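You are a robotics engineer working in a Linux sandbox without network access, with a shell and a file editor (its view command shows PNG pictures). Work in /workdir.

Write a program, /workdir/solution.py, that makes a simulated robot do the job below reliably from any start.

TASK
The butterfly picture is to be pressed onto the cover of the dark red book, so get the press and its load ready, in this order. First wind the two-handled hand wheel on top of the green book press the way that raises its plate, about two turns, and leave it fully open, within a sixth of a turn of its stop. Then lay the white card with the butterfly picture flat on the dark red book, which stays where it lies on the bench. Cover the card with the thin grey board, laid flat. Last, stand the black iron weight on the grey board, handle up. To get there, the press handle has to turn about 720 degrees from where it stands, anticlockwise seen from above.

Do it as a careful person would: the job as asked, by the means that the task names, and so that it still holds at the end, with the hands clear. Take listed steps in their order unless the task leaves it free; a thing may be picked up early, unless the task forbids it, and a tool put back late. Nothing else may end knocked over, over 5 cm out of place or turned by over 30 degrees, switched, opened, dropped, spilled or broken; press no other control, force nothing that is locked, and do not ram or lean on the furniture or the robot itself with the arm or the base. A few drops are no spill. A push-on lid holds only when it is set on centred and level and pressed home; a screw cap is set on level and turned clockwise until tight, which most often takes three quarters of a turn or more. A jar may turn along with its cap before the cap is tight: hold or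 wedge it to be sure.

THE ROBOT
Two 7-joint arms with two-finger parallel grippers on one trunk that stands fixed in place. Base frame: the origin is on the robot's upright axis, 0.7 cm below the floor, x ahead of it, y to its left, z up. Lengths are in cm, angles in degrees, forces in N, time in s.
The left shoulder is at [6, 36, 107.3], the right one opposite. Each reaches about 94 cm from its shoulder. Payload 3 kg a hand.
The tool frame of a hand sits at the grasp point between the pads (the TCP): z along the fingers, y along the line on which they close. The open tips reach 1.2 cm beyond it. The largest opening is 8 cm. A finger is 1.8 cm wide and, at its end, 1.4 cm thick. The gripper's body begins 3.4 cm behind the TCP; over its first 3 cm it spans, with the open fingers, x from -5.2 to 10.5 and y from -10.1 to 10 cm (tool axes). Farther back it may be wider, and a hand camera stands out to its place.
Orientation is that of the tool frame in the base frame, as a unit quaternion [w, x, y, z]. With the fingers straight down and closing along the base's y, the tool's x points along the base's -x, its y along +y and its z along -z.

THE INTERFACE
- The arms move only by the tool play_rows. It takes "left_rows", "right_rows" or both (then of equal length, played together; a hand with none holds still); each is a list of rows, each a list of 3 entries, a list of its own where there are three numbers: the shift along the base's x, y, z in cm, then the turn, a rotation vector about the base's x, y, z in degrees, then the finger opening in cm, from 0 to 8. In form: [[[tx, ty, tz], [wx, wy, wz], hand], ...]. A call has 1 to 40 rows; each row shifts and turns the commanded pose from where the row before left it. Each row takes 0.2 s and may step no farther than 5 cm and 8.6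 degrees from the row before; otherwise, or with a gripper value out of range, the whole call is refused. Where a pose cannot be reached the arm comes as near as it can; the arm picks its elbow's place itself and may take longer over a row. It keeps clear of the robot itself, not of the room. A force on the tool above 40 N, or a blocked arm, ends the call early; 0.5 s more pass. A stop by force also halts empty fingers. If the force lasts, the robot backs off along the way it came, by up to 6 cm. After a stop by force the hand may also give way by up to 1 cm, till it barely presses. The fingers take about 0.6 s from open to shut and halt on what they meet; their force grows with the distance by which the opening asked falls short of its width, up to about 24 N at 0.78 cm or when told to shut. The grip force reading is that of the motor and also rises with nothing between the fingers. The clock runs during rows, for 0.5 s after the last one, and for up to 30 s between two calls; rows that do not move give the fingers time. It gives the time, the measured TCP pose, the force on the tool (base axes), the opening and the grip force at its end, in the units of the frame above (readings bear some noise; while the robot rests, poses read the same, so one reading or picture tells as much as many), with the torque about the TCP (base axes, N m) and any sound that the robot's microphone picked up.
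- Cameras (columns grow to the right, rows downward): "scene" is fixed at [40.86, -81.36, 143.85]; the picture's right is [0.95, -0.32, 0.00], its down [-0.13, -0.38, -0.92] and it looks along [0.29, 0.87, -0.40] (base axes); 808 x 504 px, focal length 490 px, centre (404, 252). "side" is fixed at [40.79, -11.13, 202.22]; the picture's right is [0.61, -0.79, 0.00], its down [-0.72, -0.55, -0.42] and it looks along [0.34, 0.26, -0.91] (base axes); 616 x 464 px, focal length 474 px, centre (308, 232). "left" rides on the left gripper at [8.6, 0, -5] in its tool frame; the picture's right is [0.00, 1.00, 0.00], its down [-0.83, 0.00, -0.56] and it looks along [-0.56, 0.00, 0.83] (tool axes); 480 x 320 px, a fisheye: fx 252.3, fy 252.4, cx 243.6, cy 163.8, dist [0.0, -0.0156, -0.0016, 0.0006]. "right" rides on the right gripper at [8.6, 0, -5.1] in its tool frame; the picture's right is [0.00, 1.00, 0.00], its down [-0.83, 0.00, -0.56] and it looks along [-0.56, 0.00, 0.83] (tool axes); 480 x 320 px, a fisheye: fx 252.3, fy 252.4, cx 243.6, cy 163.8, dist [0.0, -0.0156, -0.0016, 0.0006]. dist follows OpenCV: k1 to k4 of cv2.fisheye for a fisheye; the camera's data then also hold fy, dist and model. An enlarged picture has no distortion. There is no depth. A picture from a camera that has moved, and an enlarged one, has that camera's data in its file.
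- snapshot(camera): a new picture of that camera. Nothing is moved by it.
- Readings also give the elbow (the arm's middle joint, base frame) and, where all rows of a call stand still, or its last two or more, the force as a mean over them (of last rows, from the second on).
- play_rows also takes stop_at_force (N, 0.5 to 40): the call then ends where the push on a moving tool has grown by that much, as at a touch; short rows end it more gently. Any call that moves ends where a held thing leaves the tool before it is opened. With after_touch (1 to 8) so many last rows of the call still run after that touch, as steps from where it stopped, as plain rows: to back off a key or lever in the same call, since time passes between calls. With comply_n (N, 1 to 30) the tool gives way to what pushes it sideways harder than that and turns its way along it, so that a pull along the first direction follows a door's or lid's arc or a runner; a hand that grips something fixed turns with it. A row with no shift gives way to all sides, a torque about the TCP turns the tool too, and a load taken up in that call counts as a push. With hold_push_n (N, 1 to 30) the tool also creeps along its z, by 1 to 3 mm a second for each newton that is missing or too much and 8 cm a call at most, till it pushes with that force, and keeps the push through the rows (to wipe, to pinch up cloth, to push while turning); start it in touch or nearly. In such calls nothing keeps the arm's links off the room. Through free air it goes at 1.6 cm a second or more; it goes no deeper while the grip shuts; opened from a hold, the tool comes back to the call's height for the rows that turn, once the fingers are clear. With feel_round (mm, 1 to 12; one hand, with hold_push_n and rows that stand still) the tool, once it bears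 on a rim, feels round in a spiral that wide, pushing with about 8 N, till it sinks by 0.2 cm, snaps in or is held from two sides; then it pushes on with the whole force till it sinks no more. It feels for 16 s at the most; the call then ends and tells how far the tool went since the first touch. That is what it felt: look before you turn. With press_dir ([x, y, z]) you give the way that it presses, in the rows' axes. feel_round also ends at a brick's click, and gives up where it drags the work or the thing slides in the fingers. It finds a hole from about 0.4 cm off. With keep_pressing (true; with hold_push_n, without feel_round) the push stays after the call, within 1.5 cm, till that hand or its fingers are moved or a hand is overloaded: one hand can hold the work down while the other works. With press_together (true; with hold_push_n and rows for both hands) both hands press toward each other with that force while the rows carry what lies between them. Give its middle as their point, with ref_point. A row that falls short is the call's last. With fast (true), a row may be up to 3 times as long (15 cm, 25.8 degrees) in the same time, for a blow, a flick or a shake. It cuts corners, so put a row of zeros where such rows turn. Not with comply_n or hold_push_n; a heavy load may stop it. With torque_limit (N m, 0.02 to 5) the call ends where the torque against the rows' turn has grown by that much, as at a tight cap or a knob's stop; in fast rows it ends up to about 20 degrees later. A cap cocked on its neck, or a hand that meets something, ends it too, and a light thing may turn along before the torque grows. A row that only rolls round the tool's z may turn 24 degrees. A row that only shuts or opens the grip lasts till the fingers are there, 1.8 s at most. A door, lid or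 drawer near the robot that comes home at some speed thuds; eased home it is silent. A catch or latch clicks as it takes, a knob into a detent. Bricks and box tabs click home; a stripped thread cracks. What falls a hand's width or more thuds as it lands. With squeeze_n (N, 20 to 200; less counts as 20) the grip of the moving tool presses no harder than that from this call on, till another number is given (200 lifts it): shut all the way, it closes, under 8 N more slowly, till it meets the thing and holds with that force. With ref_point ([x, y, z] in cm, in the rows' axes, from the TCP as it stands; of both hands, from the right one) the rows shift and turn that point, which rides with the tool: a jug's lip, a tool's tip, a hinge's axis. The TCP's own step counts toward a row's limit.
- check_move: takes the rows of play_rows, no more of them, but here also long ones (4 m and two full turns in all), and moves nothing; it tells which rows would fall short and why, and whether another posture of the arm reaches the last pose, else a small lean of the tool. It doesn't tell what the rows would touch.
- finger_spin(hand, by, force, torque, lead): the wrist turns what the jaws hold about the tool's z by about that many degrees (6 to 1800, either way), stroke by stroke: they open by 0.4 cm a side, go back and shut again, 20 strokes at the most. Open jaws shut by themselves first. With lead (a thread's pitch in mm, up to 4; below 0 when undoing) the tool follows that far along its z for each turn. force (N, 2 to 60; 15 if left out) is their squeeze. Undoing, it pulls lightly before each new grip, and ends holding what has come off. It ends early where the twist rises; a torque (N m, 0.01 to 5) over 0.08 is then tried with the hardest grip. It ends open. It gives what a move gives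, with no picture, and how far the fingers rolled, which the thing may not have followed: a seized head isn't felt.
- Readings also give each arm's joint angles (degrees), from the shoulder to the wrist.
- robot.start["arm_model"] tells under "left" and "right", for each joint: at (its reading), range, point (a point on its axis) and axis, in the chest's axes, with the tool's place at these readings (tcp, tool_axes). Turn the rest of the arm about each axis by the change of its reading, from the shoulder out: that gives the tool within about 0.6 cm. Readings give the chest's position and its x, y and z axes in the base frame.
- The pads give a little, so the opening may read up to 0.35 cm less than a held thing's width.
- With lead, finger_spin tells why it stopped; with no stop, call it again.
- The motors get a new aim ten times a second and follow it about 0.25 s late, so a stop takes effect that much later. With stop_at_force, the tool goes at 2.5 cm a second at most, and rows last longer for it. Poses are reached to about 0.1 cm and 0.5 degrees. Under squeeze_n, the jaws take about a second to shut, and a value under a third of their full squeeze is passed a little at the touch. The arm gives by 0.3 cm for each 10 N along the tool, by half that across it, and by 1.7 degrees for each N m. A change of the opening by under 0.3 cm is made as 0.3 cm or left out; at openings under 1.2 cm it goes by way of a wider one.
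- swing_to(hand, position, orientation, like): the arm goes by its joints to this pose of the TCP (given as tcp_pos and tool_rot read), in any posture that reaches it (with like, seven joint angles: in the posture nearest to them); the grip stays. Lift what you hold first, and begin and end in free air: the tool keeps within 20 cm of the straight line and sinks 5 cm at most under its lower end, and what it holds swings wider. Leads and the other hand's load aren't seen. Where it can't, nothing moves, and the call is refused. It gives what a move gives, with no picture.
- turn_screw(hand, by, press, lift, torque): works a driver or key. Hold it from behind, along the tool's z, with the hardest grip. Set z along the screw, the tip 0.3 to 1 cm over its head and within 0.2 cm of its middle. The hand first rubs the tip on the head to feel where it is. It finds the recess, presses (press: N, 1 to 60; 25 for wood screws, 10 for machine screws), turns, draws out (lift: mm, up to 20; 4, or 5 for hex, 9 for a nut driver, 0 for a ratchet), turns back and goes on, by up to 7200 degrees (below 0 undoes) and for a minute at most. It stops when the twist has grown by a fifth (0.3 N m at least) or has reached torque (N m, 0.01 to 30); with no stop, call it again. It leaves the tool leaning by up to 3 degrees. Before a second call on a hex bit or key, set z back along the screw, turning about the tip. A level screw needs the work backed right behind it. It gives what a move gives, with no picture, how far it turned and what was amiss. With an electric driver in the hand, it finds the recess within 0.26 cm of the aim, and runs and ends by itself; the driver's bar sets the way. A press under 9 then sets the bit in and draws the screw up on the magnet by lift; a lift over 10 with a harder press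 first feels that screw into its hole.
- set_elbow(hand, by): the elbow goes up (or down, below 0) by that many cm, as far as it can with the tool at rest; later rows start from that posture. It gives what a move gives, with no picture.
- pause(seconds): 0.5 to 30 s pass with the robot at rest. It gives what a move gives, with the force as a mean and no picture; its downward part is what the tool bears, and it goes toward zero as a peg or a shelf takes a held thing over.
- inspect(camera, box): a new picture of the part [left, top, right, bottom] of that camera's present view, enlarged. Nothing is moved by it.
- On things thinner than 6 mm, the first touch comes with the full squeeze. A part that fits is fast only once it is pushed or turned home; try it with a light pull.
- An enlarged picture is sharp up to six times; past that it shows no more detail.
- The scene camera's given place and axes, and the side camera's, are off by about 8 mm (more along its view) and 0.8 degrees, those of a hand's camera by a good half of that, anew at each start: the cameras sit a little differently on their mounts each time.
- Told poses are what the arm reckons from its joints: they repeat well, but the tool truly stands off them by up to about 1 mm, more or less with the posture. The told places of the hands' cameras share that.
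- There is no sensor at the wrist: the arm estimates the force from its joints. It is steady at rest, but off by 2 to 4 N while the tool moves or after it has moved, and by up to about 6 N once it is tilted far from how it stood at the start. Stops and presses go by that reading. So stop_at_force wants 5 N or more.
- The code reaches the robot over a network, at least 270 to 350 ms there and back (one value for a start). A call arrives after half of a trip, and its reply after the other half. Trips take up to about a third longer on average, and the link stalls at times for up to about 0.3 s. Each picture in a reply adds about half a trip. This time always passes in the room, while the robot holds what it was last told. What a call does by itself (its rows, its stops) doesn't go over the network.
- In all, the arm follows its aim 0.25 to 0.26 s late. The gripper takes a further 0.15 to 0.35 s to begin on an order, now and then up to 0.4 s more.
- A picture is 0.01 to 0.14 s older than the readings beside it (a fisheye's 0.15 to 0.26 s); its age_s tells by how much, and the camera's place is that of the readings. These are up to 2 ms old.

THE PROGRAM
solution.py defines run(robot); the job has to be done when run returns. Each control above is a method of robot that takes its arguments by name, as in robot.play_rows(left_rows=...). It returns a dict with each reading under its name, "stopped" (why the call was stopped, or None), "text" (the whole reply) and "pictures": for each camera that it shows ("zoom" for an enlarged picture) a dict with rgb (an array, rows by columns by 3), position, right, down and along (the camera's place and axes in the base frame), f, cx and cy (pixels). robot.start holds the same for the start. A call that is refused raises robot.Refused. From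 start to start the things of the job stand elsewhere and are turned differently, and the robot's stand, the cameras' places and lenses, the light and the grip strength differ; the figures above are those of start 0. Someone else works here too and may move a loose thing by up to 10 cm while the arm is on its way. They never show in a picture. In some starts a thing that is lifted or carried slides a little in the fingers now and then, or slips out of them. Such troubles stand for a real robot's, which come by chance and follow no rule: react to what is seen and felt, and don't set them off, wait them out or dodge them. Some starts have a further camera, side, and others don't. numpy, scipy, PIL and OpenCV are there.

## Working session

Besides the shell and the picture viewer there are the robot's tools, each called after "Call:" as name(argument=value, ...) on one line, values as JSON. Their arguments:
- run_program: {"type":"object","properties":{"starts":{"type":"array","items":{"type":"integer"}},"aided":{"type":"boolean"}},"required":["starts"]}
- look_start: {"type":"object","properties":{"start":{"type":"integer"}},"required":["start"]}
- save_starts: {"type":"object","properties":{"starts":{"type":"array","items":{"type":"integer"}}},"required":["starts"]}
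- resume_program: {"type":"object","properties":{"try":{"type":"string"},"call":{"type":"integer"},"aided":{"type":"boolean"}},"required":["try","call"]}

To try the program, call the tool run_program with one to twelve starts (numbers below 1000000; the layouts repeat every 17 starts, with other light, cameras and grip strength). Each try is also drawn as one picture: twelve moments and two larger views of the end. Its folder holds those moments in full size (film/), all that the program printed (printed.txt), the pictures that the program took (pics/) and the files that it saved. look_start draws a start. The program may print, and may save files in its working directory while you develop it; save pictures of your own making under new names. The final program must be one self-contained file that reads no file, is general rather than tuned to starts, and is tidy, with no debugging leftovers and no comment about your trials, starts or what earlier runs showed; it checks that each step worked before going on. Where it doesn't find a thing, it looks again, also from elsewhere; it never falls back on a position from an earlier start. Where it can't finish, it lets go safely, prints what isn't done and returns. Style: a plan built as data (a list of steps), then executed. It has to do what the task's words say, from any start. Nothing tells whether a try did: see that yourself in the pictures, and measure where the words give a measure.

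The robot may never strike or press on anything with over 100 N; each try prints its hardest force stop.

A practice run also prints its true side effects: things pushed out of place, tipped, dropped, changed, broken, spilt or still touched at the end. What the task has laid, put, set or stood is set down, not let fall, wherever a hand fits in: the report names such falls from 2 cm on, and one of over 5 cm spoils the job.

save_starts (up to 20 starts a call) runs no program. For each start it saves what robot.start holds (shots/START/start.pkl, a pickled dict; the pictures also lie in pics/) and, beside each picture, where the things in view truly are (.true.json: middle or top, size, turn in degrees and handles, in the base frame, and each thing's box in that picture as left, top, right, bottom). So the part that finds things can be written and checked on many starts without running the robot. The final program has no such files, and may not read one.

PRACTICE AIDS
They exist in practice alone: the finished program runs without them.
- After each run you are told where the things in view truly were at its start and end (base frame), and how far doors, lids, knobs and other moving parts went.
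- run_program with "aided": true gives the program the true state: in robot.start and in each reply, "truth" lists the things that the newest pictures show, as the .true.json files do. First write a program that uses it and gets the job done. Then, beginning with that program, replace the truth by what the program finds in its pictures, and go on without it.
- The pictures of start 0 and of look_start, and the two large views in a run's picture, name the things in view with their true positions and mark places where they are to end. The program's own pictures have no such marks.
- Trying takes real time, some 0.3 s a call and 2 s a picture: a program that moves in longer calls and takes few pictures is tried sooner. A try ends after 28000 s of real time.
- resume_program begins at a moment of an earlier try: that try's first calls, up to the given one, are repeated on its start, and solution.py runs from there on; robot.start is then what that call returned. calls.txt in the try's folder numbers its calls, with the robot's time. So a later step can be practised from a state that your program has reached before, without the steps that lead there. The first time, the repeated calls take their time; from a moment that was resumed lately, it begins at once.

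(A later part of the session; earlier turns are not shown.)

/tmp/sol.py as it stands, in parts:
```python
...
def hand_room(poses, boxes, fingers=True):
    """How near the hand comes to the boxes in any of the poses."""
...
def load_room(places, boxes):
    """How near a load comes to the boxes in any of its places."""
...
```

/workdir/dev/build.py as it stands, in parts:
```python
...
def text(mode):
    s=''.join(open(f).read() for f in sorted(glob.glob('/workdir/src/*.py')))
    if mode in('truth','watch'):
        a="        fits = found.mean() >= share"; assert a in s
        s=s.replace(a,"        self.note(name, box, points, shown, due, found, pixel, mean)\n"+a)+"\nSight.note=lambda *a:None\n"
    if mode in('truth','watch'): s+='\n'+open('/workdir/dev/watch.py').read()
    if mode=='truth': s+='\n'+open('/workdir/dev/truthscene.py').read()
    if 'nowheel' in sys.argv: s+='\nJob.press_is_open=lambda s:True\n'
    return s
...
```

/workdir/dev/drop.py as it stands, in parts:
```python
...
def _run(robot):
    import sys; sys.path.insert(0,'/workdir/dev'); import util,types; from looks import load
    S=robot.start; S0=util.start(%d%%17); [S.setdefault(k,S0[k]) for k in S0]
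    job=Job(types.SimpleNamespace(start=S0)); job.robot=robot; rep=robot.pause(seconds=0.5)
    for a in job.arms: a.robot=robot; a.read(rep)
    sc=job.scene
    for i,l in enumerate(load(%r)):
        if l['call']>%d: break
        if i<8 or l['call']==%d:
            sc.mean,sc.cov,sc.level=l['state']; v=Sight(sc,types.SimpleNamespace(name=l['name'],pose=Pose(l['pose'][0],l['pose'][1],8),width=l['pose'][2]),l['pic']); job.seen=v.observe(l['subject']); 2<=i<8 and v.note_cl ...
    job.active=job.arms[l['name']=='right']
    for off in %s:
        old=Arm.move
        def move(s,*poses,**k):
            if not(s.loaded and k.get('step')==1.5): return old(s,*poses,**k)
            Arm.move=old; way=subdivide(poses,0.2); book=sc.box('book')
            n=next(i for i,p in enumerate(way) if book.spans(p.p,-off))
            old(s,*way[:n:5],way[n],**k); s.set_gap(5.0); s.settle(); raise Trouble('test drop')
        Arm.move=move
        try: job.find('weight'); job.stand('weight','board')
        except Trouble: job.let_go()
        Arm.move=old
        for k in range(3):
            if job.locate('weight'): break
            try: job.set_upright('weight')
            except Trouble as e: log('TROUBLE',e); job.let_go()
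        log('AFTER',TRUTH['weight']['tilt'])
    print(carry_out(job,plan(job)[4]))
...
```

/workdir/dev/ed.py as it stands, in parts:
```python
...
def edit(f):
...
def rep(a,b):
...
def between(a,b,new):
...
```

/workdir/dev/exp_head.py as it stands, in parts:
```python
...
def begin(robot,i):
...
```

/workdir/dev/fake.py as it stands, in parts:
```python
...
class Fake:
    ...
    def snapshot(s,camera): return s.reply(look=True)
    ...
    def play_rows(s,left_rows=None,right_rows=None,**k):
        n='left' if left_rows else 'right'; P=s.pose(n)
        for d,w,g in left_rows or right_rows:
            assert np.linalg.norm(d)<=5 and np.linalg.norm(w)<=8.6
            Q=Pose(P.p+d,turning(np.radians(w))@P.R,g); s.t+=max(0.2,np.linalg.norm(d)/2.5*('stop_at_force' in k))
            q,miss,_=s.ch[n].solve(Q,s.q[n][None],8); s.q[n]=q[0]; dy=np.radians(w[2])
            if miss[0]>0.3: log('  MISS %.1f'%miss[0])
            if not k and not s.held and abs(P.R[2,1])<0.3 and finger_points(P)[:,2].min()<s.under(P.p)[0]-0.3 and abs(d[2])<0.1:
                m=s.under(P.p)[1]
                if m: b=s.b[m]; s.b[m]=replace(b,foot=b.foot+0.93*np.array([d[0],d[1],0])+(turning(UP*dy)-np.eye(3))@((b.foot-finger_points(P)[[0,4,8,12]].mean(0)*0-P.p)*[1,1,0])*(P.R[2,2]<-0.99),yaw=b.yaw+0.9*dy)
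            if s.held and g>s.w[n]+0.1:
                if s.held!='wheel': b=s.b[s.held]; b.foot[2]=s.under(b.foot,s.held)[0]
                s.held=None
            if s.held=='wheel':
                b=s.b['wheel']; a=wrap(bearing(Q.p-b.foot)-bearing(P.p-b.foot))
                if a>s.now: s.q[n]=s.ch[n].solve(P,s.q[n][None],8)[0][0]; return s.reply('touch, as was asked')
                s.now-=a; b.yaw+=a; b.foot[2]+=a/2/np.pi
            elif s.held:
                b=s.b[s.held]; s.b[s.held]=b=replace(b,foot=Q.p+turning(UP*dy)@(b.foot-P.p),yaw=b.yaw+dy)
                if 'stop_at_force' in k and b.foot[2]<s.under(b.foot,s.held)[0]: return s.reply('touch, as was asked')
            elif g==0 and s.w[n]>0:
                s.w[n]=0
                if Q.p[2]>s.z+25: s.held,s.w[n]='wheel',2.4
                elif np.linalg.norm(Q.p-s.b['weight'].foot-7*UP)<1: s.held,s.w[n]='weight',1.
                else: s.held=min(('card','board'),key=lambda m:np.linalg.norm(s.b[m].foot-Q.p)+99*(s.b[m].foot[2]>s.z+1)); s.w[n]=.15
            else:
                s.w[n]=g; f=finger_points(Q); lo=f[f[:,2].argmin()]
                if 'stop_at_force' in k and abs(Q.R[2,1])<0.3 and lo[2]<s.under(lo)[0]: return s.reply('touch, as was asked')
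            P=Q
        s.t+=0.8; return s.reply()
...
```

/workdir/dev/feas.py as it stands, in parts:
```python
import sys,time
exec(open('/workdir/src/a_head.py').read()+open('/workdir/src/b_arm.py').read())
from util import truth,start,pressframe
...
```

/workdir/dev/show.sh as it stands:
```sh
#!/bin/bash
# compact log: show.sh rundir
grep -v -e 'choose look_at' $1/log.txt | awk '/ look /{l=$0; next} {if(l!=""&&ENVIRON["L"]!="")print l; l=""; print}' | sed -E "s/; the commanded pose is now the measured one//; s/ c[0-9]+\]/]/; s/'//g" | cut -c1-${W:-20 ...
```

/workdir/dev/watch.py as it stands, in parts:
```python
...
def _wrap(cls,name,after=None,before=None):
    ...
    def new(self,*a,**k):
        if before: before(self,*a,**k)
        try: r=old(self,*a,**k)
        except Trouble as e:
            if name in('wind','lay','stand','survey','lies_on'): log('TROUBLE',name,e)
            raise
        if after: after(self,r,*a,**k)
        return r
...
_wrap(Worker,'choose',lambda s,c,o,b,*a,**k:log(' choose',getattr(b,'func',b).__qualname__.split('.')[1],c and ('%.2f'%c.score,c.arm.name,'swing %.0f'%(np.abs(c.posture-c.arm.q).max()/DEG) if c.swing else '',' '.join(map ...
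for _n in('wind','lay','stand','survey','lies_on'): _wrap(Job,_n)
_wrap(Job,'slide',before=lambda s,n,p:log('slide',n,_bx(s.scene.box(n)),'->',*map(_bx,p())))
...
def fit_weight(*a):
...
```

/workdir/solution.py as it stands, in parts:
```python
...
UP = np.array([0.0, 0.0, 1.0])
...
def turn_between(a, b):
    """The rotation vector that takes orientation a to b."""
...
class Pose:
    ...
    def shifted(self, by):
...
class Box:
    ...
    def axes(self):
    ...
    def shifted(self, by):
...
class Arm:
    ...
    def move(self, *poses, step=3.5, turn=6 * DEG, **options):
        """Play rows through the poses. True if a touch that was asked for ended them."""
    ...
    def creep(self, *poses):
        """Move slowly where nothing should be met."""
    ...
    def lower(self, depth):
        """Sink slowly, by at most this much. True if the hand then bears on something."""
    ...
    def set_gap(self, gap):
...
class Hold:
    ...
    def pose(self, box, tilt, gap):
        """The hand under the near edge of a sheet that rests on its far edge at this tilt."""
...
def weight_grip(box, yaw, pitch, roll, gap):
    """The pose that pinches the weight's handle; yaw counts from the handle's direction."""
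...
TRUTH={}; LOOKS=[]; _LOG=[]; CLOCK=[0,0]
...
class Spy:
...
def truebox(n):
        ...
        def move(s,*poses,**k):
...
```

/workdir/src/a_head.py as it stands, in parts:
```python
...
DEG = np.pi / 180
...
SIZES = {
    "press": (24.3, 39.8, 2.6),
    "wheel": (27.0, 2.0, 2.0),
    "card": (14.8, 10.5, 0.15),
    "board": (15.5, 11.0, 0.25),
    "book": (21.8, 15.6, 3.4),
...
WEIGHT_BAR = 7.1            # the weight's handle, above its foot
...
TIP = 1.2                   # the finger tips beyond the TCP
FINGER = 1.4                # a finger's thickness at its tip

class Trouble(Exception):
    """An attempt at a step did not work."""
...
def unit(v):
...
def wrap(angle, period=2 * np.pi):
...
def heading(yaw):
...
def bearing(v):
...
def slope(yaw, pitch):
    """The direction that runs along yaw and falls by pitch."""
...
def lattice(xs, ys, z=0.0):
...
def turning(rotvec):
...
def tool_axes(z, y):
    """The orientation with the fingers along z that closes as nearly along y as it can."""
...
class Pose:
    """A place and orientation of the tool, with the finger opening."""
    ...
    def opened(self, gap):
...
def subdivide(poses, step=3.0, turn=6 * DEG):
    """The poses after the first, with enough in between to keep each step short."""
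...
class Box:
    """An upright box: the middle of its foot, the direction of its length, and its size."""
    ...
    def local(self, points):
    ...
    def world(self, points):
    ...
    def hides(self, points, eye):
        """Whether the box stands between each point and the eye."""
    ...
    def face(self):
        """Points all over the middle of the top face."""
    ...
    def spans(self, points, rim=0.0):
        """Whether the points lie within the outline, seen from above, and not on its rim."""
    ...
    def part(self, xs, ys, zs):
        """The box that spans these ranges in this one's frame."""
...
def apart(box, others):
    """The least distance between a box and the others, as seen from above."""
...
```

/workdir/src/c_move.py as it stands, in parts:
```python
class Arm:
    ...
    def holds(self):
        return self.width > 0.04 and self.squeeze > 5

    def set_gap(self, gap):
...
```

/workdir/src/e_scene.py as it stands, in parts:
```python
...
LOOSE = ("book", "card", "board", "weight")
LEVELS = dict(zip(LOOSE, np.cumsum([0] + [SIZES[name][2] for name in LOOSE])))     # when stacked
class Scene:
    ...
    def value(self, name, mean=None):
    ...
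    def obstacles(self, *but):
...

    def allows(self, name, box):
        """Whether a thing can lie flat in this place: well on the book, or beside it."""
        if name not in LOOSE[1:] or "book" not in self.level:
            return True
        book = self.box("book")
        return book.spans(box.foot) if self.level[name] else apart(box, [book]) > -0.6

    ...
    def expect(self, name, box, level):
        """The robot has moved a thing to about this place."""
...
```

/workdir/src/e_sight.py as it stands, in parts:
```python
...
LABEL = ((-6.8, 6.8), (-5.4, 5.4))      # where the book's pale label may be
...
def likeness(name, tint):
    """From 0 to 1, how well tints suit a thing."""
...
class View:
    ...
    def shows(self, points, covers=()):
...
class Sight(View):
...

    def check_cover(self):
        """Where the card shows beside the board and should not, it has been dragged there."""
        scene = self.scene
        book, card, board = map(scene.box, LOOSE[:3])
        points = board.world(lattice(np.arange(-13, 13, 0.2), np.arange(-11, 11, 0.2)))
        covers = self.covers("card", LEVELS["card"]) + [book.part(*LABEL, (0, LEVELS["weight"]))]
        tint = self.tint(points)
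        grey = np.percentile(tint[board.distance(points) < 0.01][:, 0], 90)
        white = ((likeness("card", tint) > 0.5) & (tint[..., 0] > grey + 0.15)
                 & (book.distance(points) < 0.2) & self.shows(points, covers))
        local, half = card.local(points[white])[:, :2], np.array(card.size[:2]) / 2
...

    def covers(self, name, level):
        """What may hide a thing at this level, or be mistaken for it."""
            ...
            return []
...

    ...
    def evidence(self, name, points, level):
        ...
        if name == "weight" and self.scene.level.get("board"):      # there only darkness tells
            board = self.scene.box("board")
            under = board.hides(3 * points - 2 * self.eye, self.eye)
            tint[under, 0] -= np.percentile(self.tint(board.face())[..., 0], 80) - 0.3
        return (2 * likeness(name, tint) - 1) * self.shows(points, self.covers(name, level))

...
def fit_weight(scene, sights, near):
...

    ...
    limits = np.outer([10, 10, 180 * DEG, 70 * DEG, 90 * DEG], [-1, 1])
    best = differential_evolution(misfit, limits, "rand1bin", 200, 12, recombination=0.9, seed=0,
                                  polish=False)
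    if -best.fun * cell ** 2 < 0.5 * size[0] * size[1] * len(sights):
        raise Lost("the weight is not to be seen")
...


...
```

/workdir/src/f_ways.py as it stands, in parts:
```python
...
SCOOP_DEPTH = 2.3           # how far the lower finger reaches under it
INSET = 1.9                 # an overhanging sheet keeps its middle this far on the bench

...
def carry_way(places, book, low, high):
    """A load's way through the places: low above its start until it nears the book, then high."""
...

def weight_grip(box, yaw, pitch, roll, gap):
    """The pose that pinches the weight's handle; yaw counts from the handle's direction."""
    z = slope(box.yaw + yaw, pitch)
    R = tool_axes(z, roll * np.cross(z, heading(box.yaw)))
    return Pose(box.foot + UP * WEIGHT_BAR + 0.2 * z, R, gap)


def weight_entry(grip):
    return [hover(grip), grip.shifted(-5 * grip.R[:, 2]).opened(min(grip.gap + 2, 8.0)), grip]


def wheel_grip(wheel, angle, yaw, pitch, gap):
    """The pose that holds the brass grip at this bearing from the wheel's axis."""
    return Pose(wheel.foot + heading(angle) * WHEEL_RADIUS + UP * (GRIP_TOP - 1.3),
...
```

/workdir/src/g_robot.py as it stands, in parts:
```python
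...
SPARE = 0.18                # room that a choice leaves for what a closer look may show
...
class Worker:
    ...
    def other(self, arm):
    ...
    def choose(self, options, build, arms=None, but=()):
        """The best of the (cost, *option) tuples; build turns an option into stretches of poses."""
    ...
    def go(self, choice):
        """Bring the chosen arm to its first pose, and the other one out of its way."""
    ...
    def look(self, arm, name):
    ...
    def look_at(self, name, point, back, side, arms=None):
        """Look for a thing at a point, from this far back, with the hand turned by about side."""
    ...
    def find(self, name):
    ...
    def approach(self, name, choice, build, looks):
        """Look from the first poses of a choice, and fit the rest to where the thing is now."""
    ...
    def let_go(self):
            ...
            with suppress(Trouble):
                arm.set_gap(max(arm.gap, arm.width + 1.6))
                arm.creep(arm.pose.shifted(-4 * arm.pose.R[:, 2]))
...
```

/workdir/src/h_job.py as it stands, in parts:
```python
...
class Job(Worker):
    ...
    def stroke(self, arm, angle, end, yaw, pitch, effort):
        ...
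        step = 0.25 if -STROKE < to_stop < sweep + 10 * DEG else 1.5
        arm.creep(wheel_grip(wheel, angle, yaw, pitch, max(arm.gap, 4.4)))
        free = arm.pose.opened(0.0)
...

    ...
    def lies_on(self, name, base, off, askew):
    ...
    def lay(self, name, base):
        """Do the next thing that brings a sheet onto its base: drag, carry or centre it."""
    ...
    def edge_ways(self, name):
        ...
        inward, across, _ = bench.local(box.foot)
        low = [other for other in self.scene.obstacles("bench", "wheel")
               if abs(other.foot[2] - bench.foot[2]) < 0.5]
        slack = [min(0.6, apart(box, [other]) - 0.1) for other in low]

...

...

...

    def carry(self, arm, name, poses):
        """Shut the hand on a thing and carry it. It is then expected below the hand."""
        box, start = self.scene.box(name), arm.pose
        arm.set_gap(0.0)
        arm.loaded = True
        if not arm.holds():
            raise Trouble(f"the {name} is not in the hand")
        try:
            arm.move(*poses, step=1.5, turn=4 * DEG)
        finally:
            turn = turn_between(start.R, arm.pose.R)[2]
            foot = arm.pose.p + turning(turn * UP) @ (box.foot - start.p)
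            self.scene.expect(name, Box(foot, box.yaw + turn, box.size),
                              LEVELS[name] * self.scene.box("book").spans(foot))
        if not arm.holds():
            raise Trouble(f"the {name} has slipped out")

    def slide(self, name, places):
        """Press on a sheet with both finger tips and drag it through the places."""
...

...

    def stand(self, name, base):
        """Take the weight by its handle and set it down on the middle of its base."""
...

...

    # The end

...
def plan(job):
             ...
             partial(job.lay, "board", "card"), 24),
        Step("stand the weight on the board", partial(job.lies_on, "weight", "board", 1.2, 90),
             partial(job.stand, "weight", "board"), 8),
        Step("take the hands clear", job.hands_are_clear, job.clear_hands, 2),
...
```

```bash
cd /workdir && L=1 W=240 dev/show.sh runs/023_start39 | sed 's/book([^)]*)e\[[^]]*\]//' | head -40; cd dev; python looks.py 023_start39 1 2 3 4 5 6 7 >/dev/null
```

```text
[1 t528] stand
[1 t528]  choose stand (0.78, right, swing 95, -0.91 1.57 1 0.68)
[3 t535]   swing err 7
[8 t541]  look right weight(19.11 -52.88 0.00 51.9)e[-0.04 0.03 0.03 -0.2]
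[11 t550]   STOP play_rows stopped in row 12 (right hand): the held thing left the tool
[11 t550] TROUBLE stand stopped in row 12 (right hand): the held thing left the tool
[11 t550] TROUBLE stand stopped in row 12 (right hand): the held thing left the tool
[18 t568]  look right board(16.28 -29.73 3.55 -89.1)e[-0.03 0.03 -0.02 -0.2]  weight(18.29 -46.45 0.00 60.7)e[-0.09 0.00 0.03 0.7]
[18 t568] AFTER 0
[18 t568] stand
[18 t568]  choose stand (0.97, right, , -1.06 1.57 1 0.53)
[22 t576]  look right weight(18.33 -46.36 0.00 60.5)e[-0.05 0.08 0.02 0.5]
[25 t586]   STOP play_rows stopped in row 15 (right hand): the held thing left the tool
[25 t586] TROUBLE stand stopped in row 15 (right hand): the held thing left the tool
[25 t586] TROUBLE stand stopped in row 15 (right hand): the held thing left the tool
[32 t604]  look right board(15.34 -27.66 3.55 -82.5)e[0.02 0.08 -0.03 -0.5] 
[32 t604]   MISSED weight 5
[34 t607]  look right board(15.35 -27.64 3.55 -82.4)e[0.02 0.10 -0.03 -0.4] 
[34 t607]   MISSED weight 6
[36 t611]  look right board(15.34 -27.64 3.55 -82.4)e[0.02 0.09 -0.03 -0.4] 
[36 t611]   MISSED weight 7
[38 t614]  look right board(15.36 -27.65 3.55 -82.4)e[0.03 0.09 -0.03 -0.4] 
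[38 t614]   MISSED weight 8
[40 t617]  look right board(15.35 -27.65 3.55 -82.3)e[0.03 0.08 -0.03 -0.4] 
[40 t617]   MISSED weight 9
[42 t621]  look right board(15.36 -27.58 3.55 -82.3)e[0.06 0.16 -0.04 -0.4] 
[42 t621]   MISSED weight 10
[48 t634]  look left board(15.35 -27.61 3.55 -82.2)e[0.04 0.14 -0.03 -0.3] 
[48 t634]   MISSED weight 11
[52 t642]  look right board(15.35 -27.60 3.55 -82.2)e[0.05 0.14 -0.03 -0.3] 
[52 t642]   MISSED weight 12
[54 t647]  look right board(15.34 -27.61 3.55 -82.2)e[0.03 0.13 -0.03 -0.2] 
[54 t647]   MISSED weight 13
[54 t647] stand
[56 t649]  look right board(15.33 -27.62 3.55 -82.2)e[0.02 0.13 -0.03 -0.2] 
[56 t649]   MISSED weight 14
[58 t655]  look right board(15.32 -27.61 3.55 -82.2)e[0.01 0.13 -0.02 -0.2] 
[58 t655]   MISSED weight 15
[60 t659]  look right board(15.32 -27.62 3.55 -82.2)e[0.00 0.13 -0.03 -0.2] 
[60 t659]   MISSED weight 16
```

View /workdir/pics/m.png

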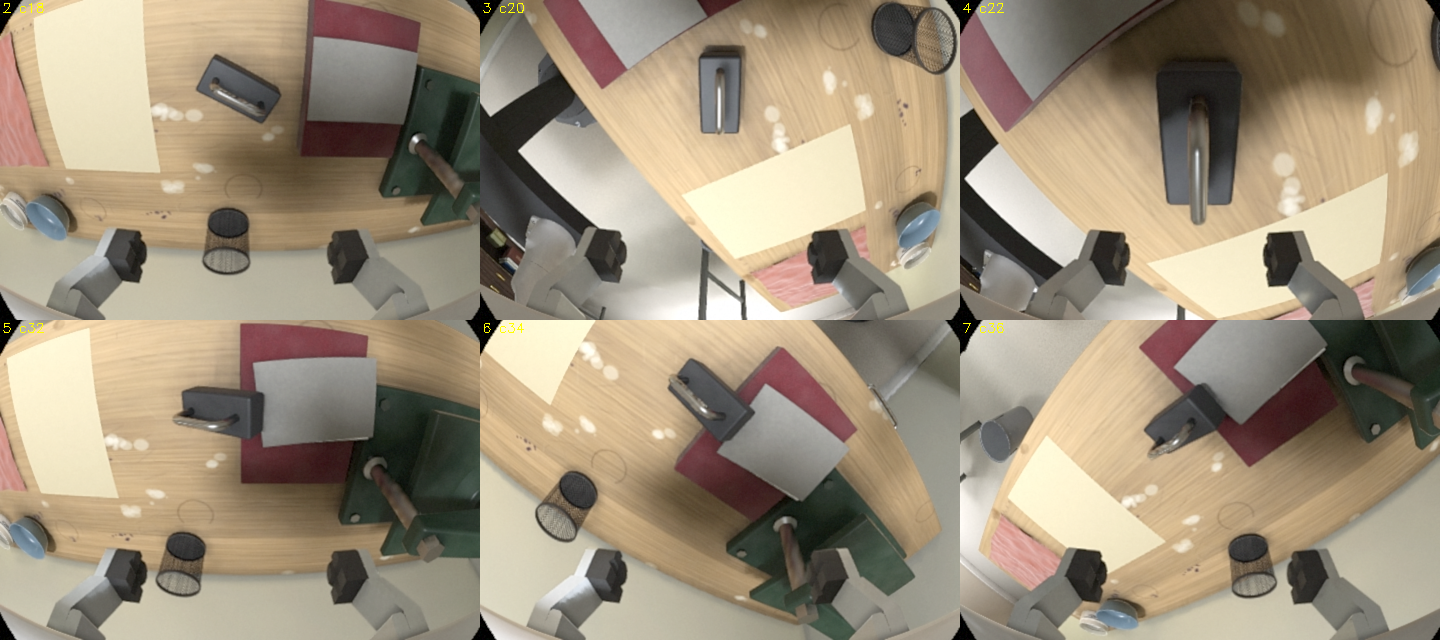

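```bash
cd /workdir && grep carried runs/020_start39/log.txt runs/020_start20/log.txt | cut -c1-120; cat dev/exp_head.py > solution.py && cat >> solution.py <<'E'

def run(robot):
    R,_,A=begin(robot,5); R.snapshot(camera='right')
    for depth in (0.2,1.0,2.1,0.2,1.0,2.1):
        R.snapshot(camera='right'); w=truebox('weight'); w.foot[2]=B.foot[2]
        G=min((weight_grip(w,0,np.pi/2,r,3.8) for r in(1,-1)),key=lambda P:np.linalg.norm(turn_between(P.R,A.pose.R))).shifted(-(depth-0.2)*UP)
        A.move(G.shifted(4*UP)); A.creep(G); A.set_gap(0.0); out=['w%.2f s%.0f'%(A.width,A.squeeze)]; P=A.pose.shifted(2*UP)
        try:
            for k in range(8):
                A.move(P.shifted(B.axes[0]*(k%2)*3),step=1.5); R.snapshot(camera='right')
                out.append('%.1f/%s/%.2f/%.0f'%(truebox('weight').foot[2]-B.foot[2],TRUTH['weight']['tilt'],A.width,A.squeeze))
            A.lower(3)
        except Trouble as e: out.append(str(e)[:70])
        print(depth,*out); A.set_gap(4.0); A.move(A.pose.shifted(5*UP))
E
```

```text
runs/020_start39/log.txt:[177 t418 c11]  carried card 0.11 19.9 [ 1.8  2.1 -0.5] to (13.93 -29.76 3.40 -89.9)
runs/020_start39/log.txt:[209 t495 c16]  carried board 0.25 19.7 [ 0.5 -0.3 -0.2] to (14.86 -29.72 3.55 -89.5)
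runs/020_start39/log.txt:[245 t576 c18]  carried weight 0.97 17.6 [-3.2 -0.1 -3. ] to (16.27 -29.71 3.80 -88.5)
runs/020_start20/log.txt:[186 t451 c13]  carried card 0.15 44.2 [ 0.1 -0.8 -0.8] to (13.90 -28.89 3.40 -89.8)
runs/020_start20/log.txt:[227 t564 c27]  carried board 0.24 43.8 [0.7 0.4 0. ] to (13.71 -28.89 3.55 -89.9)
runs/020_start20/log.txt:[267 t645 c29]  carried weight 0.96 44.3 [  0.9  -1.2 -12.3] to (16.62 -28.96 3.80 83.5)
```

Call:
resume_program(try="020_start39", call=228, aided=true)

```text
start 39: the program ran to its end; ended at 672 s after 109 calls; force stops 0; side effects: iron weight is still touched; picture: runs/024_start39/film.png
truly, at the start (base frame, cm): press handle middle [82.6, 16.3, 108.9], turned to 720.0 degrees (shut 0.0, open 2340.0); mounted butterfly drawing middle [62.7, 18.7, 81.6], turned 96.0 degrees; red book middle [72.0, -12.6, 83.2], turned 85.0 degrees; cover board middle [57.8, -29.8, 81.7], turned 173.0 degrees; iron weight middle [72.1, -35.8, 85.4], turned -133.0 degrees
truly, at the end (base frame, cm): press handle middle [82.6, 16.3, 110.9], turned to 0.0 degrees (shut 0.0, open 2340.0); red book middle [72.0, -12.6, 83.2], turned 85.0 degrees; cover board middle [71.3, -12.5, 85.2], turned 176.0 degrees; iron weight middle [85.3, -36.4, 91.2], turned -138.0 degrees; pen pot middle [98.2, -33.9, 86.4], turned 85.0 degrees; endpaper middle [69.5, -52.8, 81.5], its own corners [[82.9, -65.0, 81.5], [85.5, -44.2, 81.5], [56.0, -40.5, 81.5], [53.4, -61.4, 81.5]], 100% lying open; right bench drawer middle [70.8, -62.2, 69.0], slid to 0.0 (shut 0.0, open 32.0); paste bowl middle [93.5, -76.0, 84.2], turned 85.0 degrees
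truly, parts that move: press handle turns from 0 (shut) to 2340 (open) degrees: 720 at the start, 0 to 720 on the way, 0 at the end; press platen slides from 0 (shut) to 65 (open) mm: 0 at the start, 0 to 0 on the way, 0 at the end; left bench drawer slides from 0 (shut) to 320 (open) mm: 27.6 at the start, 27.6 to 27.6 on the way, 27.6 at the end; right bench drawer slides from 0 (shut) to 320 (open) mm: 0 at the start, 0 to 0 on the way, 0 at the end
0.2 w0.99 s20 1.8/0/0.99/20 1.4/3/0.99/20 1.3/1/1.01/20 0.9/1/0.99/20 stopped in row 3 (right hand): the held thing left the tool; the comma
1.0 w0.00 s16 1.7/1/0.00/16 2.0/1/0.00/16 1.9/1/0.00/16 1.9/1/0.00/16 1.9/2/0.00/16 1.9/1/0.00/15 2.0/1/0.00/16 1.7/3/0.00/16
2.1 w0.00 s16 0.5/2/0.00/16 1.1/2/0.00/16 1.0/2/0.00/16 1.0/3/0.00/15 0.9/2/0.00/16 0.9/4/0.00/16 1.1/2/0.00/16 0.9/3/0.00/16
0.2 w0.99 s19 1.8/1/0.99/20 1.4/1/0.99/20 0.8/1/0.99/20 stopped in row 2 (right hand): the held thing left the tool; the comma
1.0 w0.00 s16 1.7/2/0.00/16 1.9/1/0.00/16 1.9/2/0.00/15 1.8/2/0.00/16 1.9/2/0.00/16 1.8/2/0.00/16 1.8/1/0.00/16 1.8/2/0.00/16
2.1 w0.00 s16 0.5/1/0.00/16 the right hand fell short of its aim
```

```bash
cd /workdir/dev && python - <<'E'
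from ed import *
edit('e_sight.py')
rep('''    best = differential_evolution(misfit, limits, "rand1bin", 200, 12, recombination=0.9, seed=0,
                                  polish=False)
''','''    best = differential_evolution(misfit, limits, strategy="rand1bin", maxiter=200, popsize=12,
                                  recombination=0.9, polish=False, seed=0)
''')
between('''    def check_cover(self):''','''    def covers(''','''    def board_lightness(self):
        return np.percentile(self.tint(self.scene.box("board").face())[..., 0], 85)

    def check_cover(self):
        """Place the covered card by what shows of it, or fails to show, beside the board."""
        def fit(place):
            return evidence[place.spans(points)].sum() - 3 * np.linalg.norm(place.face() - board.face(), axis=-1).mean()

        scene = self.scene
        book, card, board = map(scene.box, LOOSE[:3])
        points = board.world(lattice(np.arange(-13, 13, 0.25), np.arange(-11, 11, 0.25)))
        covers = self.covers("card", LEVELS["card"]) + [book.part(*LABEL, (0, LEVELS["weight"]))]
        points = points[book.spans(points, 0.2) & self.shows(points, covers)]
        if not len(points):
            return
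        tint = self.tint(points)
        white = likeness("card", tint) * (tint[:, 0] > self.board_lightness() + 0.15)
        evidence = white - likeness("book", tint)
        steps = np.arange(-4, 4.1, 0.4)
        best = max((Box(board.world([x, y, 0]), board.yaw + turn * DEG, card.size)
                    for x, y, turn in product(steps, steps, range(-9, 10, 3))), key=fit)
        if fit(best) > fit(replace(card, yaw=board.yaw + wrap(card.yaw - board.yaw, np.pi))) + 16:
            scene.expect("card", best, LEVELS["card"])

''')
rep('''            board = self.scene.box("board")
            under = board.hides(3 * points - 2 * self.eye, self.eye)
            tint[under, 0] -= np.percentile(self.tint(board.face())[..., 0], 80) - 0.3
''','''            on_board = self.scene.box("board").hides(3 * points - 2 * self.eye, self.eye)
            tint[on_board, 0] -= self.board_lightness() - 0.3
''')
edit('c_move.py')
rep('''        return self.width > 0.04 and self.squeeze > 5
''','''        """Whether something is between the pads, or hangs from them."""
        return self.width > 0.04 and self.squeeze > 5 or self.force[2] < -7
''')
edit('g_robot.py')
rep("max(arm.gap, arm.width + 1.6)","max(arm.gap, 4.4)")
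edit('f_ways.py')
between('def weight_grip(','def weight_entry(','''def weight_grip(box, yaw, pitch, roll, gap):
    """The pose in which the pads shut just under the weight's handle, for it to hang on them.

    Yaw counts from the handle's direction.
    """
    bar, z = heading(box.yaw), slope(box.yaw + yaw, pitch)
    R = tool_axes(z, roll * np.cross(z, bar))
    under = unit(z - bar * (z @ bar))
    ledge = R @ [np.clip(-9 * under @ R[:, 0], -0.9, 0.9), 0.0, TIP - PAD]
    return Pose(box.foot + UP * WEIGHT_BAR + (0.5 + SLACK) * under - ledge, R, gap)


''')
rep("INSET = 1.9 ","SLACK = 0.25                # the hand rises this far before the weight follows\nINSET = 1.9 ")
edit('a_head.py')
rep("FINGER = 1.4 ","PAD = 1.85                  # the pads' length; behind them the fingers stand apart\nFINGER = 1.4 ")
edit('h_job.py')
between('''    def carry(self''','''    def slide(''','''    def carry(self, arm, name, poses):
        """Shut the hand on a thing, lift it and carry it. It is then expected below the hand."""
        box, start = self.scene.box(name), arm.pose
        arm.set_gap(0.0)
        arm.loaded = True
        try:
            for stretch, step in ((poses[:1], 0.6), (poses[1:], 1.5)):
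                arm.move(*stretch, step=step, turn=4 * DEG)
                if not arm.holds():
                    raise Trouble(f"the {name} is not in the hand")
        finally:
            turn = turn_between(start.R, arm.pose.R)[2]
            foot = arm.pose.p + turning(turn * UP) @ (box.foot - start.p)
            self.scene.expect(name, Box(foot, box.yaw + turn, box.size),
                              LEVELS[name] * self.scene.box("book").spans(foot))

''')
between('''    def stand(self''','''    # The end''','''    def is_covered(self):
        return self.lies_on("board", "card", 0.8, 5)

    def is_weighted(self):
        return self.lies_on("weight", "board", 1.2, 90) and self.is_covered()

    def weigh_down(self):
        """Do the next thing that brings the weight onto a board that still covers the card."""
        if "weight" not in self.scene.level:
            self.set_upright()
        elif self.is_covered():
            box, square = self.find("weight"), self.goal("weight", "board")
            turn = square.yaw - box.yaw
            turns = [(0.0, turn), (0.1, turn - np.sign(turn) * np.pi), (0.15, wrap(turn, np.pi / 2)),
                     (0.2, 0.0), (0.25, 0.6), (0.25, -0.6)]
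            self.stand([(cost + 0.06 * abs(turn), replace(square, yaw=box.yaw + turn))
                        for cost, turn in turns])
        elif self.scene.level["weight"]:
            self.stand(self.free_places(self.find("weight")))
        else:
            self.lay("board", "card")

    def free_places(self, box):
        """Places on the bench near a box that have room for it, each with its cost."""
        bench, others = self.scene.bench, self.scene.on_bench("weight")
        places = [(0.02 * away, box.shifted(away * heading(bench.yaw + k * np.pi / 4)
                                            + UP * (bench.foot[2] - box.foot[2])))
                  for away in (2, 5, 8, 12, 16, 20) for k in range(8)]
        return [(cost, place) for cost, place in places
                if apart(place, others) > 2.5 and 7 < bench.local(place.foot)[0] < 40]

    def stand(self, goals):
        """Take the weight by its handle and set it down in the best of the (cost, goal) places."""
        def build(goal, yaw, pitch, roll, spare=SPARE):
            box, boxes = self.scene.box("weight"), self.scene.obstacles("weight")
            places = carry_way([box, goal], self.scene.box("book"), 1.6, 1.6)
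            entry, leave = (weight_entry(weight_grip(at, yaw, pitch, roll, 4.4)) for at in (box, goal))
            carry = [weight_grip(at, yaw, pitch, roll, 0.0) for at in places]
            room = min(hand_room(subdivide(entry) + carry + subdivide(leave), boxes),
                       hand_room(entry, [box]) + 0.3, load_room(places, boxes))
            return room > 0.35 + spare and (entry, carry, leave[::-1])

        facing = self.scene.bench.yaw - self.scene.box("weight").yaw
        options = [(cost + 0.008 * (90 - pitch) + 0.001 * abs(side), goal, facing + side * DEG, pitch * DEG, roll)
                   for cost, goal in goals for pitch in (90, 75, 60, 45, 35, 27) for roll in (1, -1)
                   for side in (range(-60, 61, 15) if pitch < 90 else [0])]
        self.shift_weight(*self.approach("weight", self.choose(options, build), build, 2))

    def set_upright(self):
        """Pinch the handle of a toppled weight, let it hang, and stand it on the bench."""
        def build(place, tip, roll):
            z = turning(bar * lean) @ turning(axes[1] * tip) @ -axes[2]
            take = Pose(handle, tool_axes(z, roll * np.cross(z, bar)), 3.0)
            put = replace(weight_grip(place, 0.0, np.pi / 2 + tip, roll, 7.0), p=place.foot + UP * WEIGHT_BAR)
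            entry, leave = weight_entry(take), weight_entry(put)[::-1]
            carry = [Pose(np.append(at.p[:2], put.p[2] + 2.3), turned.R, 0.0)
                     for at, turned in ((take, take), (put, take), (put, put))]
            return hand_room(subdivide(entry + carry + leave), boxes) > 0.2 and (entry, carry, leave)

        floor, boxes = self.scene.bench.foot[2], self.scene.obstacles()
        near = np.append(self.scene.value("weight")[:2], floor + 3)
        sights = [self.look_at("weight", near, 20, side * DEG) for side in (-60, 60, 0)]
        foot, axes = fit_weight(self.scene, sights, near)
        bar, handle = axes[0], foot + axes[2] * WEIGHT_BAR
        box = Box(np.append(foot[:2], floor), bearing(bar), SIZES["weight"])
        self.scene.expect("weight", box, LEVELS["weight"] * self.scene.box("book").spans(foot))
        if axes[2, 2] > np.cos(12 * DEG):
            return
        lean = -0.8 * np.arctan2(axes[1, 2], axes[2, 2])
        options = [(cost + 0.005 * abs(tip), place, tip * DEG, roll) for cost, place in self.free_places(box)
                   for tip in (0, -20, 20, -40, 40) for roll in (1, -1)]
        choice = self.choose(options, build, but=["weight"])
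        arm, stretches = self.go(choice), build(*choice.option)
        arm.move(stretches[0][1], step=2.5)
        self.scene.expect("weight", replace(box, foot=handle), 0.0)
        self.shift_weight(arm, stretches)

    def shift_weight(self, arm, stretches):
        """From just above its handle, take the weight, carry it and set it down."""
        entry, carry, leave = stretches
        arm.creep(entry[2])
        self.carry(arm, "weight", carry)
        arm.move(leave[0].opened(0.0), step=0.15, stop_at_force=22)
        arm.loaded = False
        arm.set_gap(leave[0].gap)
        arm.move(leave[1], step=0.8)
        arm.move(leave[2])
        self.look(arm, "weight")

''')
rep('''        low = [other for other in self.scene.obstacles("bench", "wheel")
               if abs(other.foot[2] - bench.foot[2]) < 0.5]
''','''        low = self.scene.on_bench()
''')
rep('''partial(job.lies_on, "weight", "board", 1.2, 90),
             partial(job.stand, "weight", "board"), 8),''','''job.is_weighted, job.weigh_down, 16),''')
edit('e_scene.py')
rep('''    def allows(''','''    def on_bench(self, *but):
        """The obstacles that stand on the bench itself."""
        return [box for box in self.obstacles(*but) if abs(box.foot[2] - self.bench.foot[2]) < 0.5]

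    def allows(''')
edit('dev/watch.py')
rep("name in('wind','lay','stand',","name in('wind','lay','weigh_down',")
rep("for _n in('wind','lay','stand',","for _n in('wind','lay','weigh_down',")
edit('dev/drop.py')
rep("job.stand('weight','board')","job.weigh_down()")
rep("job.set_upright('weight')","job.set_upright()")
edit('dev/fake.py')
rep("s.b['weight'].foot-7*UP)<1:","s.b['weight'].foot-6*UP)<2:")
edit(None)
E
export OMP_NUM_THREADS=1; python fake.py 0 0 14 7; python drop.py 020_start39 "[1.5, 4.0]"
```

```text
0 cpu 52 t 866 calls 591 slides 20 swings 4 miss 0 min score 0.78 ['Not done: lay the card on the book; cover the card with the board; stand the weight on the board; take the hands clear', 'lay the card on the book: the fingers did not meet the card']
14 cpu 458 t 903 calls 607 slides 20 swings 18 miss 0 min score 0.0 ['Not done: lay the card on the book; cover the card with the board; stand the weight on the board; take the hands clear', 'lay the card on the book: the fingers did not meet the card']
Still running in the background as job /tmp/bash_jobs.1000/c7b3e29e1e3a (pid 3466).
```

Call:
resume_program(try="020_start39", call=224, aided=true)

```text
start 39: the program crashed; ended at 592 s after 51 calls; force stops 0; side effects: iron weight is still touched; picture: runs/025_start39/film.png
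truly, at the start (base frame, cm): press handle middle [82.6, 16.3, 108.9], turned to 720.0 degrees (shut 0.0, open 2340.0); mounted butterfly drawing middle [62.7, 18.7, 81.6], turned 96.0 degrees; red book middle [72.0, -12.6, 83.2], turned 85.0 degrees; cover board middle [57.8, -29.8, 81.7], turned 173.0 degrees; iron weight middle [72.1, -35.8, 85.4], turned -133.0 degrees
truly, at the end (base frame, cm): press handle middle [82.6, 16.3, 110.9], turned to 0.0 degrees (shut 0.0, open 2340.0); mounted butterfly drawing middle [71.4, -12.5, 85.0], turned 86.0 degrees; red book middle [72.0, -12.6, 83.2], turned 85.0 degrees; cover board middle [71.3, -12.5, 85.2], turned 176.0 degrees; iron weight middle [78.1, -36.4, 85.4], turned -134.0 degrees; endpaper middle [69.5, -52.8, 81.5], its own corners [[82.9, -65.0, 81.5], [85.5, -44.2, 81.5], [56.0, -40.5, 81.5], [53.4, -61.4, 81.5]], 100% lying open; pen pot middle [98.2, -33.9, 86.4], turned 85.0 degrees; right bench drawer middle [70.8, -62.2, 69.0], slid to 0.0 (shut 0.0, open 32.0); paste bowl middle [93.5, -76.0, 84.2], turned 85.0 degrees
truly, parts that move: press handle turns from 0 (shut) to 2340 (open) degrees: 720 at the start, 0 to 720 on the way, 0 at the end; press platen slides from 0 (shut) to 65 (open) mm: 0 at the start, 0 to 0 on the way, 0 at the end; left bench drawer slides from 0 (shut) to 320 (open) mm: 27.6 at the start, 27.6 to 27.6 on the way, 27.6 at the end; right bench drawer slides from 0 (shut) to 320 (open) mm: 0 at the start, 0 to 0 on the way, 0 at the end
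0.2 w0.00 s15 1.3/2/0.00/15 1.7/4/0.00/15 1.7/2/0.00/14 1.7/2/0.00/15 1.6/2/0.00/15 1.7/3/0.00/15 1.6/2/0.00/15 1.6/3/0.00/15
1.0 w0.00 s16 0.5/2/0.00/15 0.9/3/0.00/16 0.9/3/0.00/16 0.9/3/0.00/15 1.0/1/0.00/16 1.0/2/0.00/16 0.9/4/0.00/15 0.9/2/0.00/16
Traceback (most recent call last):
  File "solution.py", line 20, in run
    A.move(G.shifted(4*UP)); A.creep(G); A.set_gap(0.0); out=['w%.2f s%.0f'%(A.width,A.squeeze)]; P=A.pose.shifted(2*UP)
                             ~~~~~~~^^^
  File "<string>", line 403, in creep
<run_path>.Trouble: the right hand has met something
```

```bash
J=/tmp/bash_jobs.1000/c7b3e29e1e3a; cat $J/rc 2>/dev/null; kill -- -$(cat $J/pid) 2>/dev/null; ps aux | grep python | head; cd /workdir; ls; ls dev src runs | head -80; wc -l src/*.py
```

```text
agent     3469 98.8  0.0      0     0 ?        Z    09:22  11:30 [python3.13] <defunct>
agent     3616  0.0  0.0   4320  2660 ?        S    09:34   0:00 grep python
dev
pics
runs
shots
solution.py
src
start0
dev:
__pycache__
a.py
build.py
calib.py
drop.py
ed.py
exp_head.py
fake.py
feas.py
kin.py
looks.py
mont.py
pick.py
see.py
seeall.py
show.sh
stat1.py
stats.py
truthscene.py
util.py
watch.py

runs:
002_start0
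003_start0
005_start3
006_start3
007_start3
008_start3
009_start3
010_start3
011_start0
011_start7
012_start0
012_start7
013_start7
014_start7
015_start1
015_start13
015_start2
015_start7
015_start8
015_start9
016_start10
016_start14
016_start3
016_start4
016_start5
016_start6
017_start4
018_start10
018_start11
018_start12
018_start14
018_start15
018_start16
018_start18
018_start24
018_start25
018_start3
018_start5
018_start6
019_start14
019_start24
019_start25
019_start4
020_start20
020_start29
020_start34
020_start35
020_start36
020_start39
020_start41
020_start42
020_start43
020_start44
020_start47
020_start48
021_start48
  192 src/a_head.py
  167 src/b_arm.py
   82 src/c_move.py
  109 src/e_scene.py
  378 src/e_sight.py
  117 src/f_ways.py
  186 src/g_robot.py
  437 src/h_job.py
 1668 total
```

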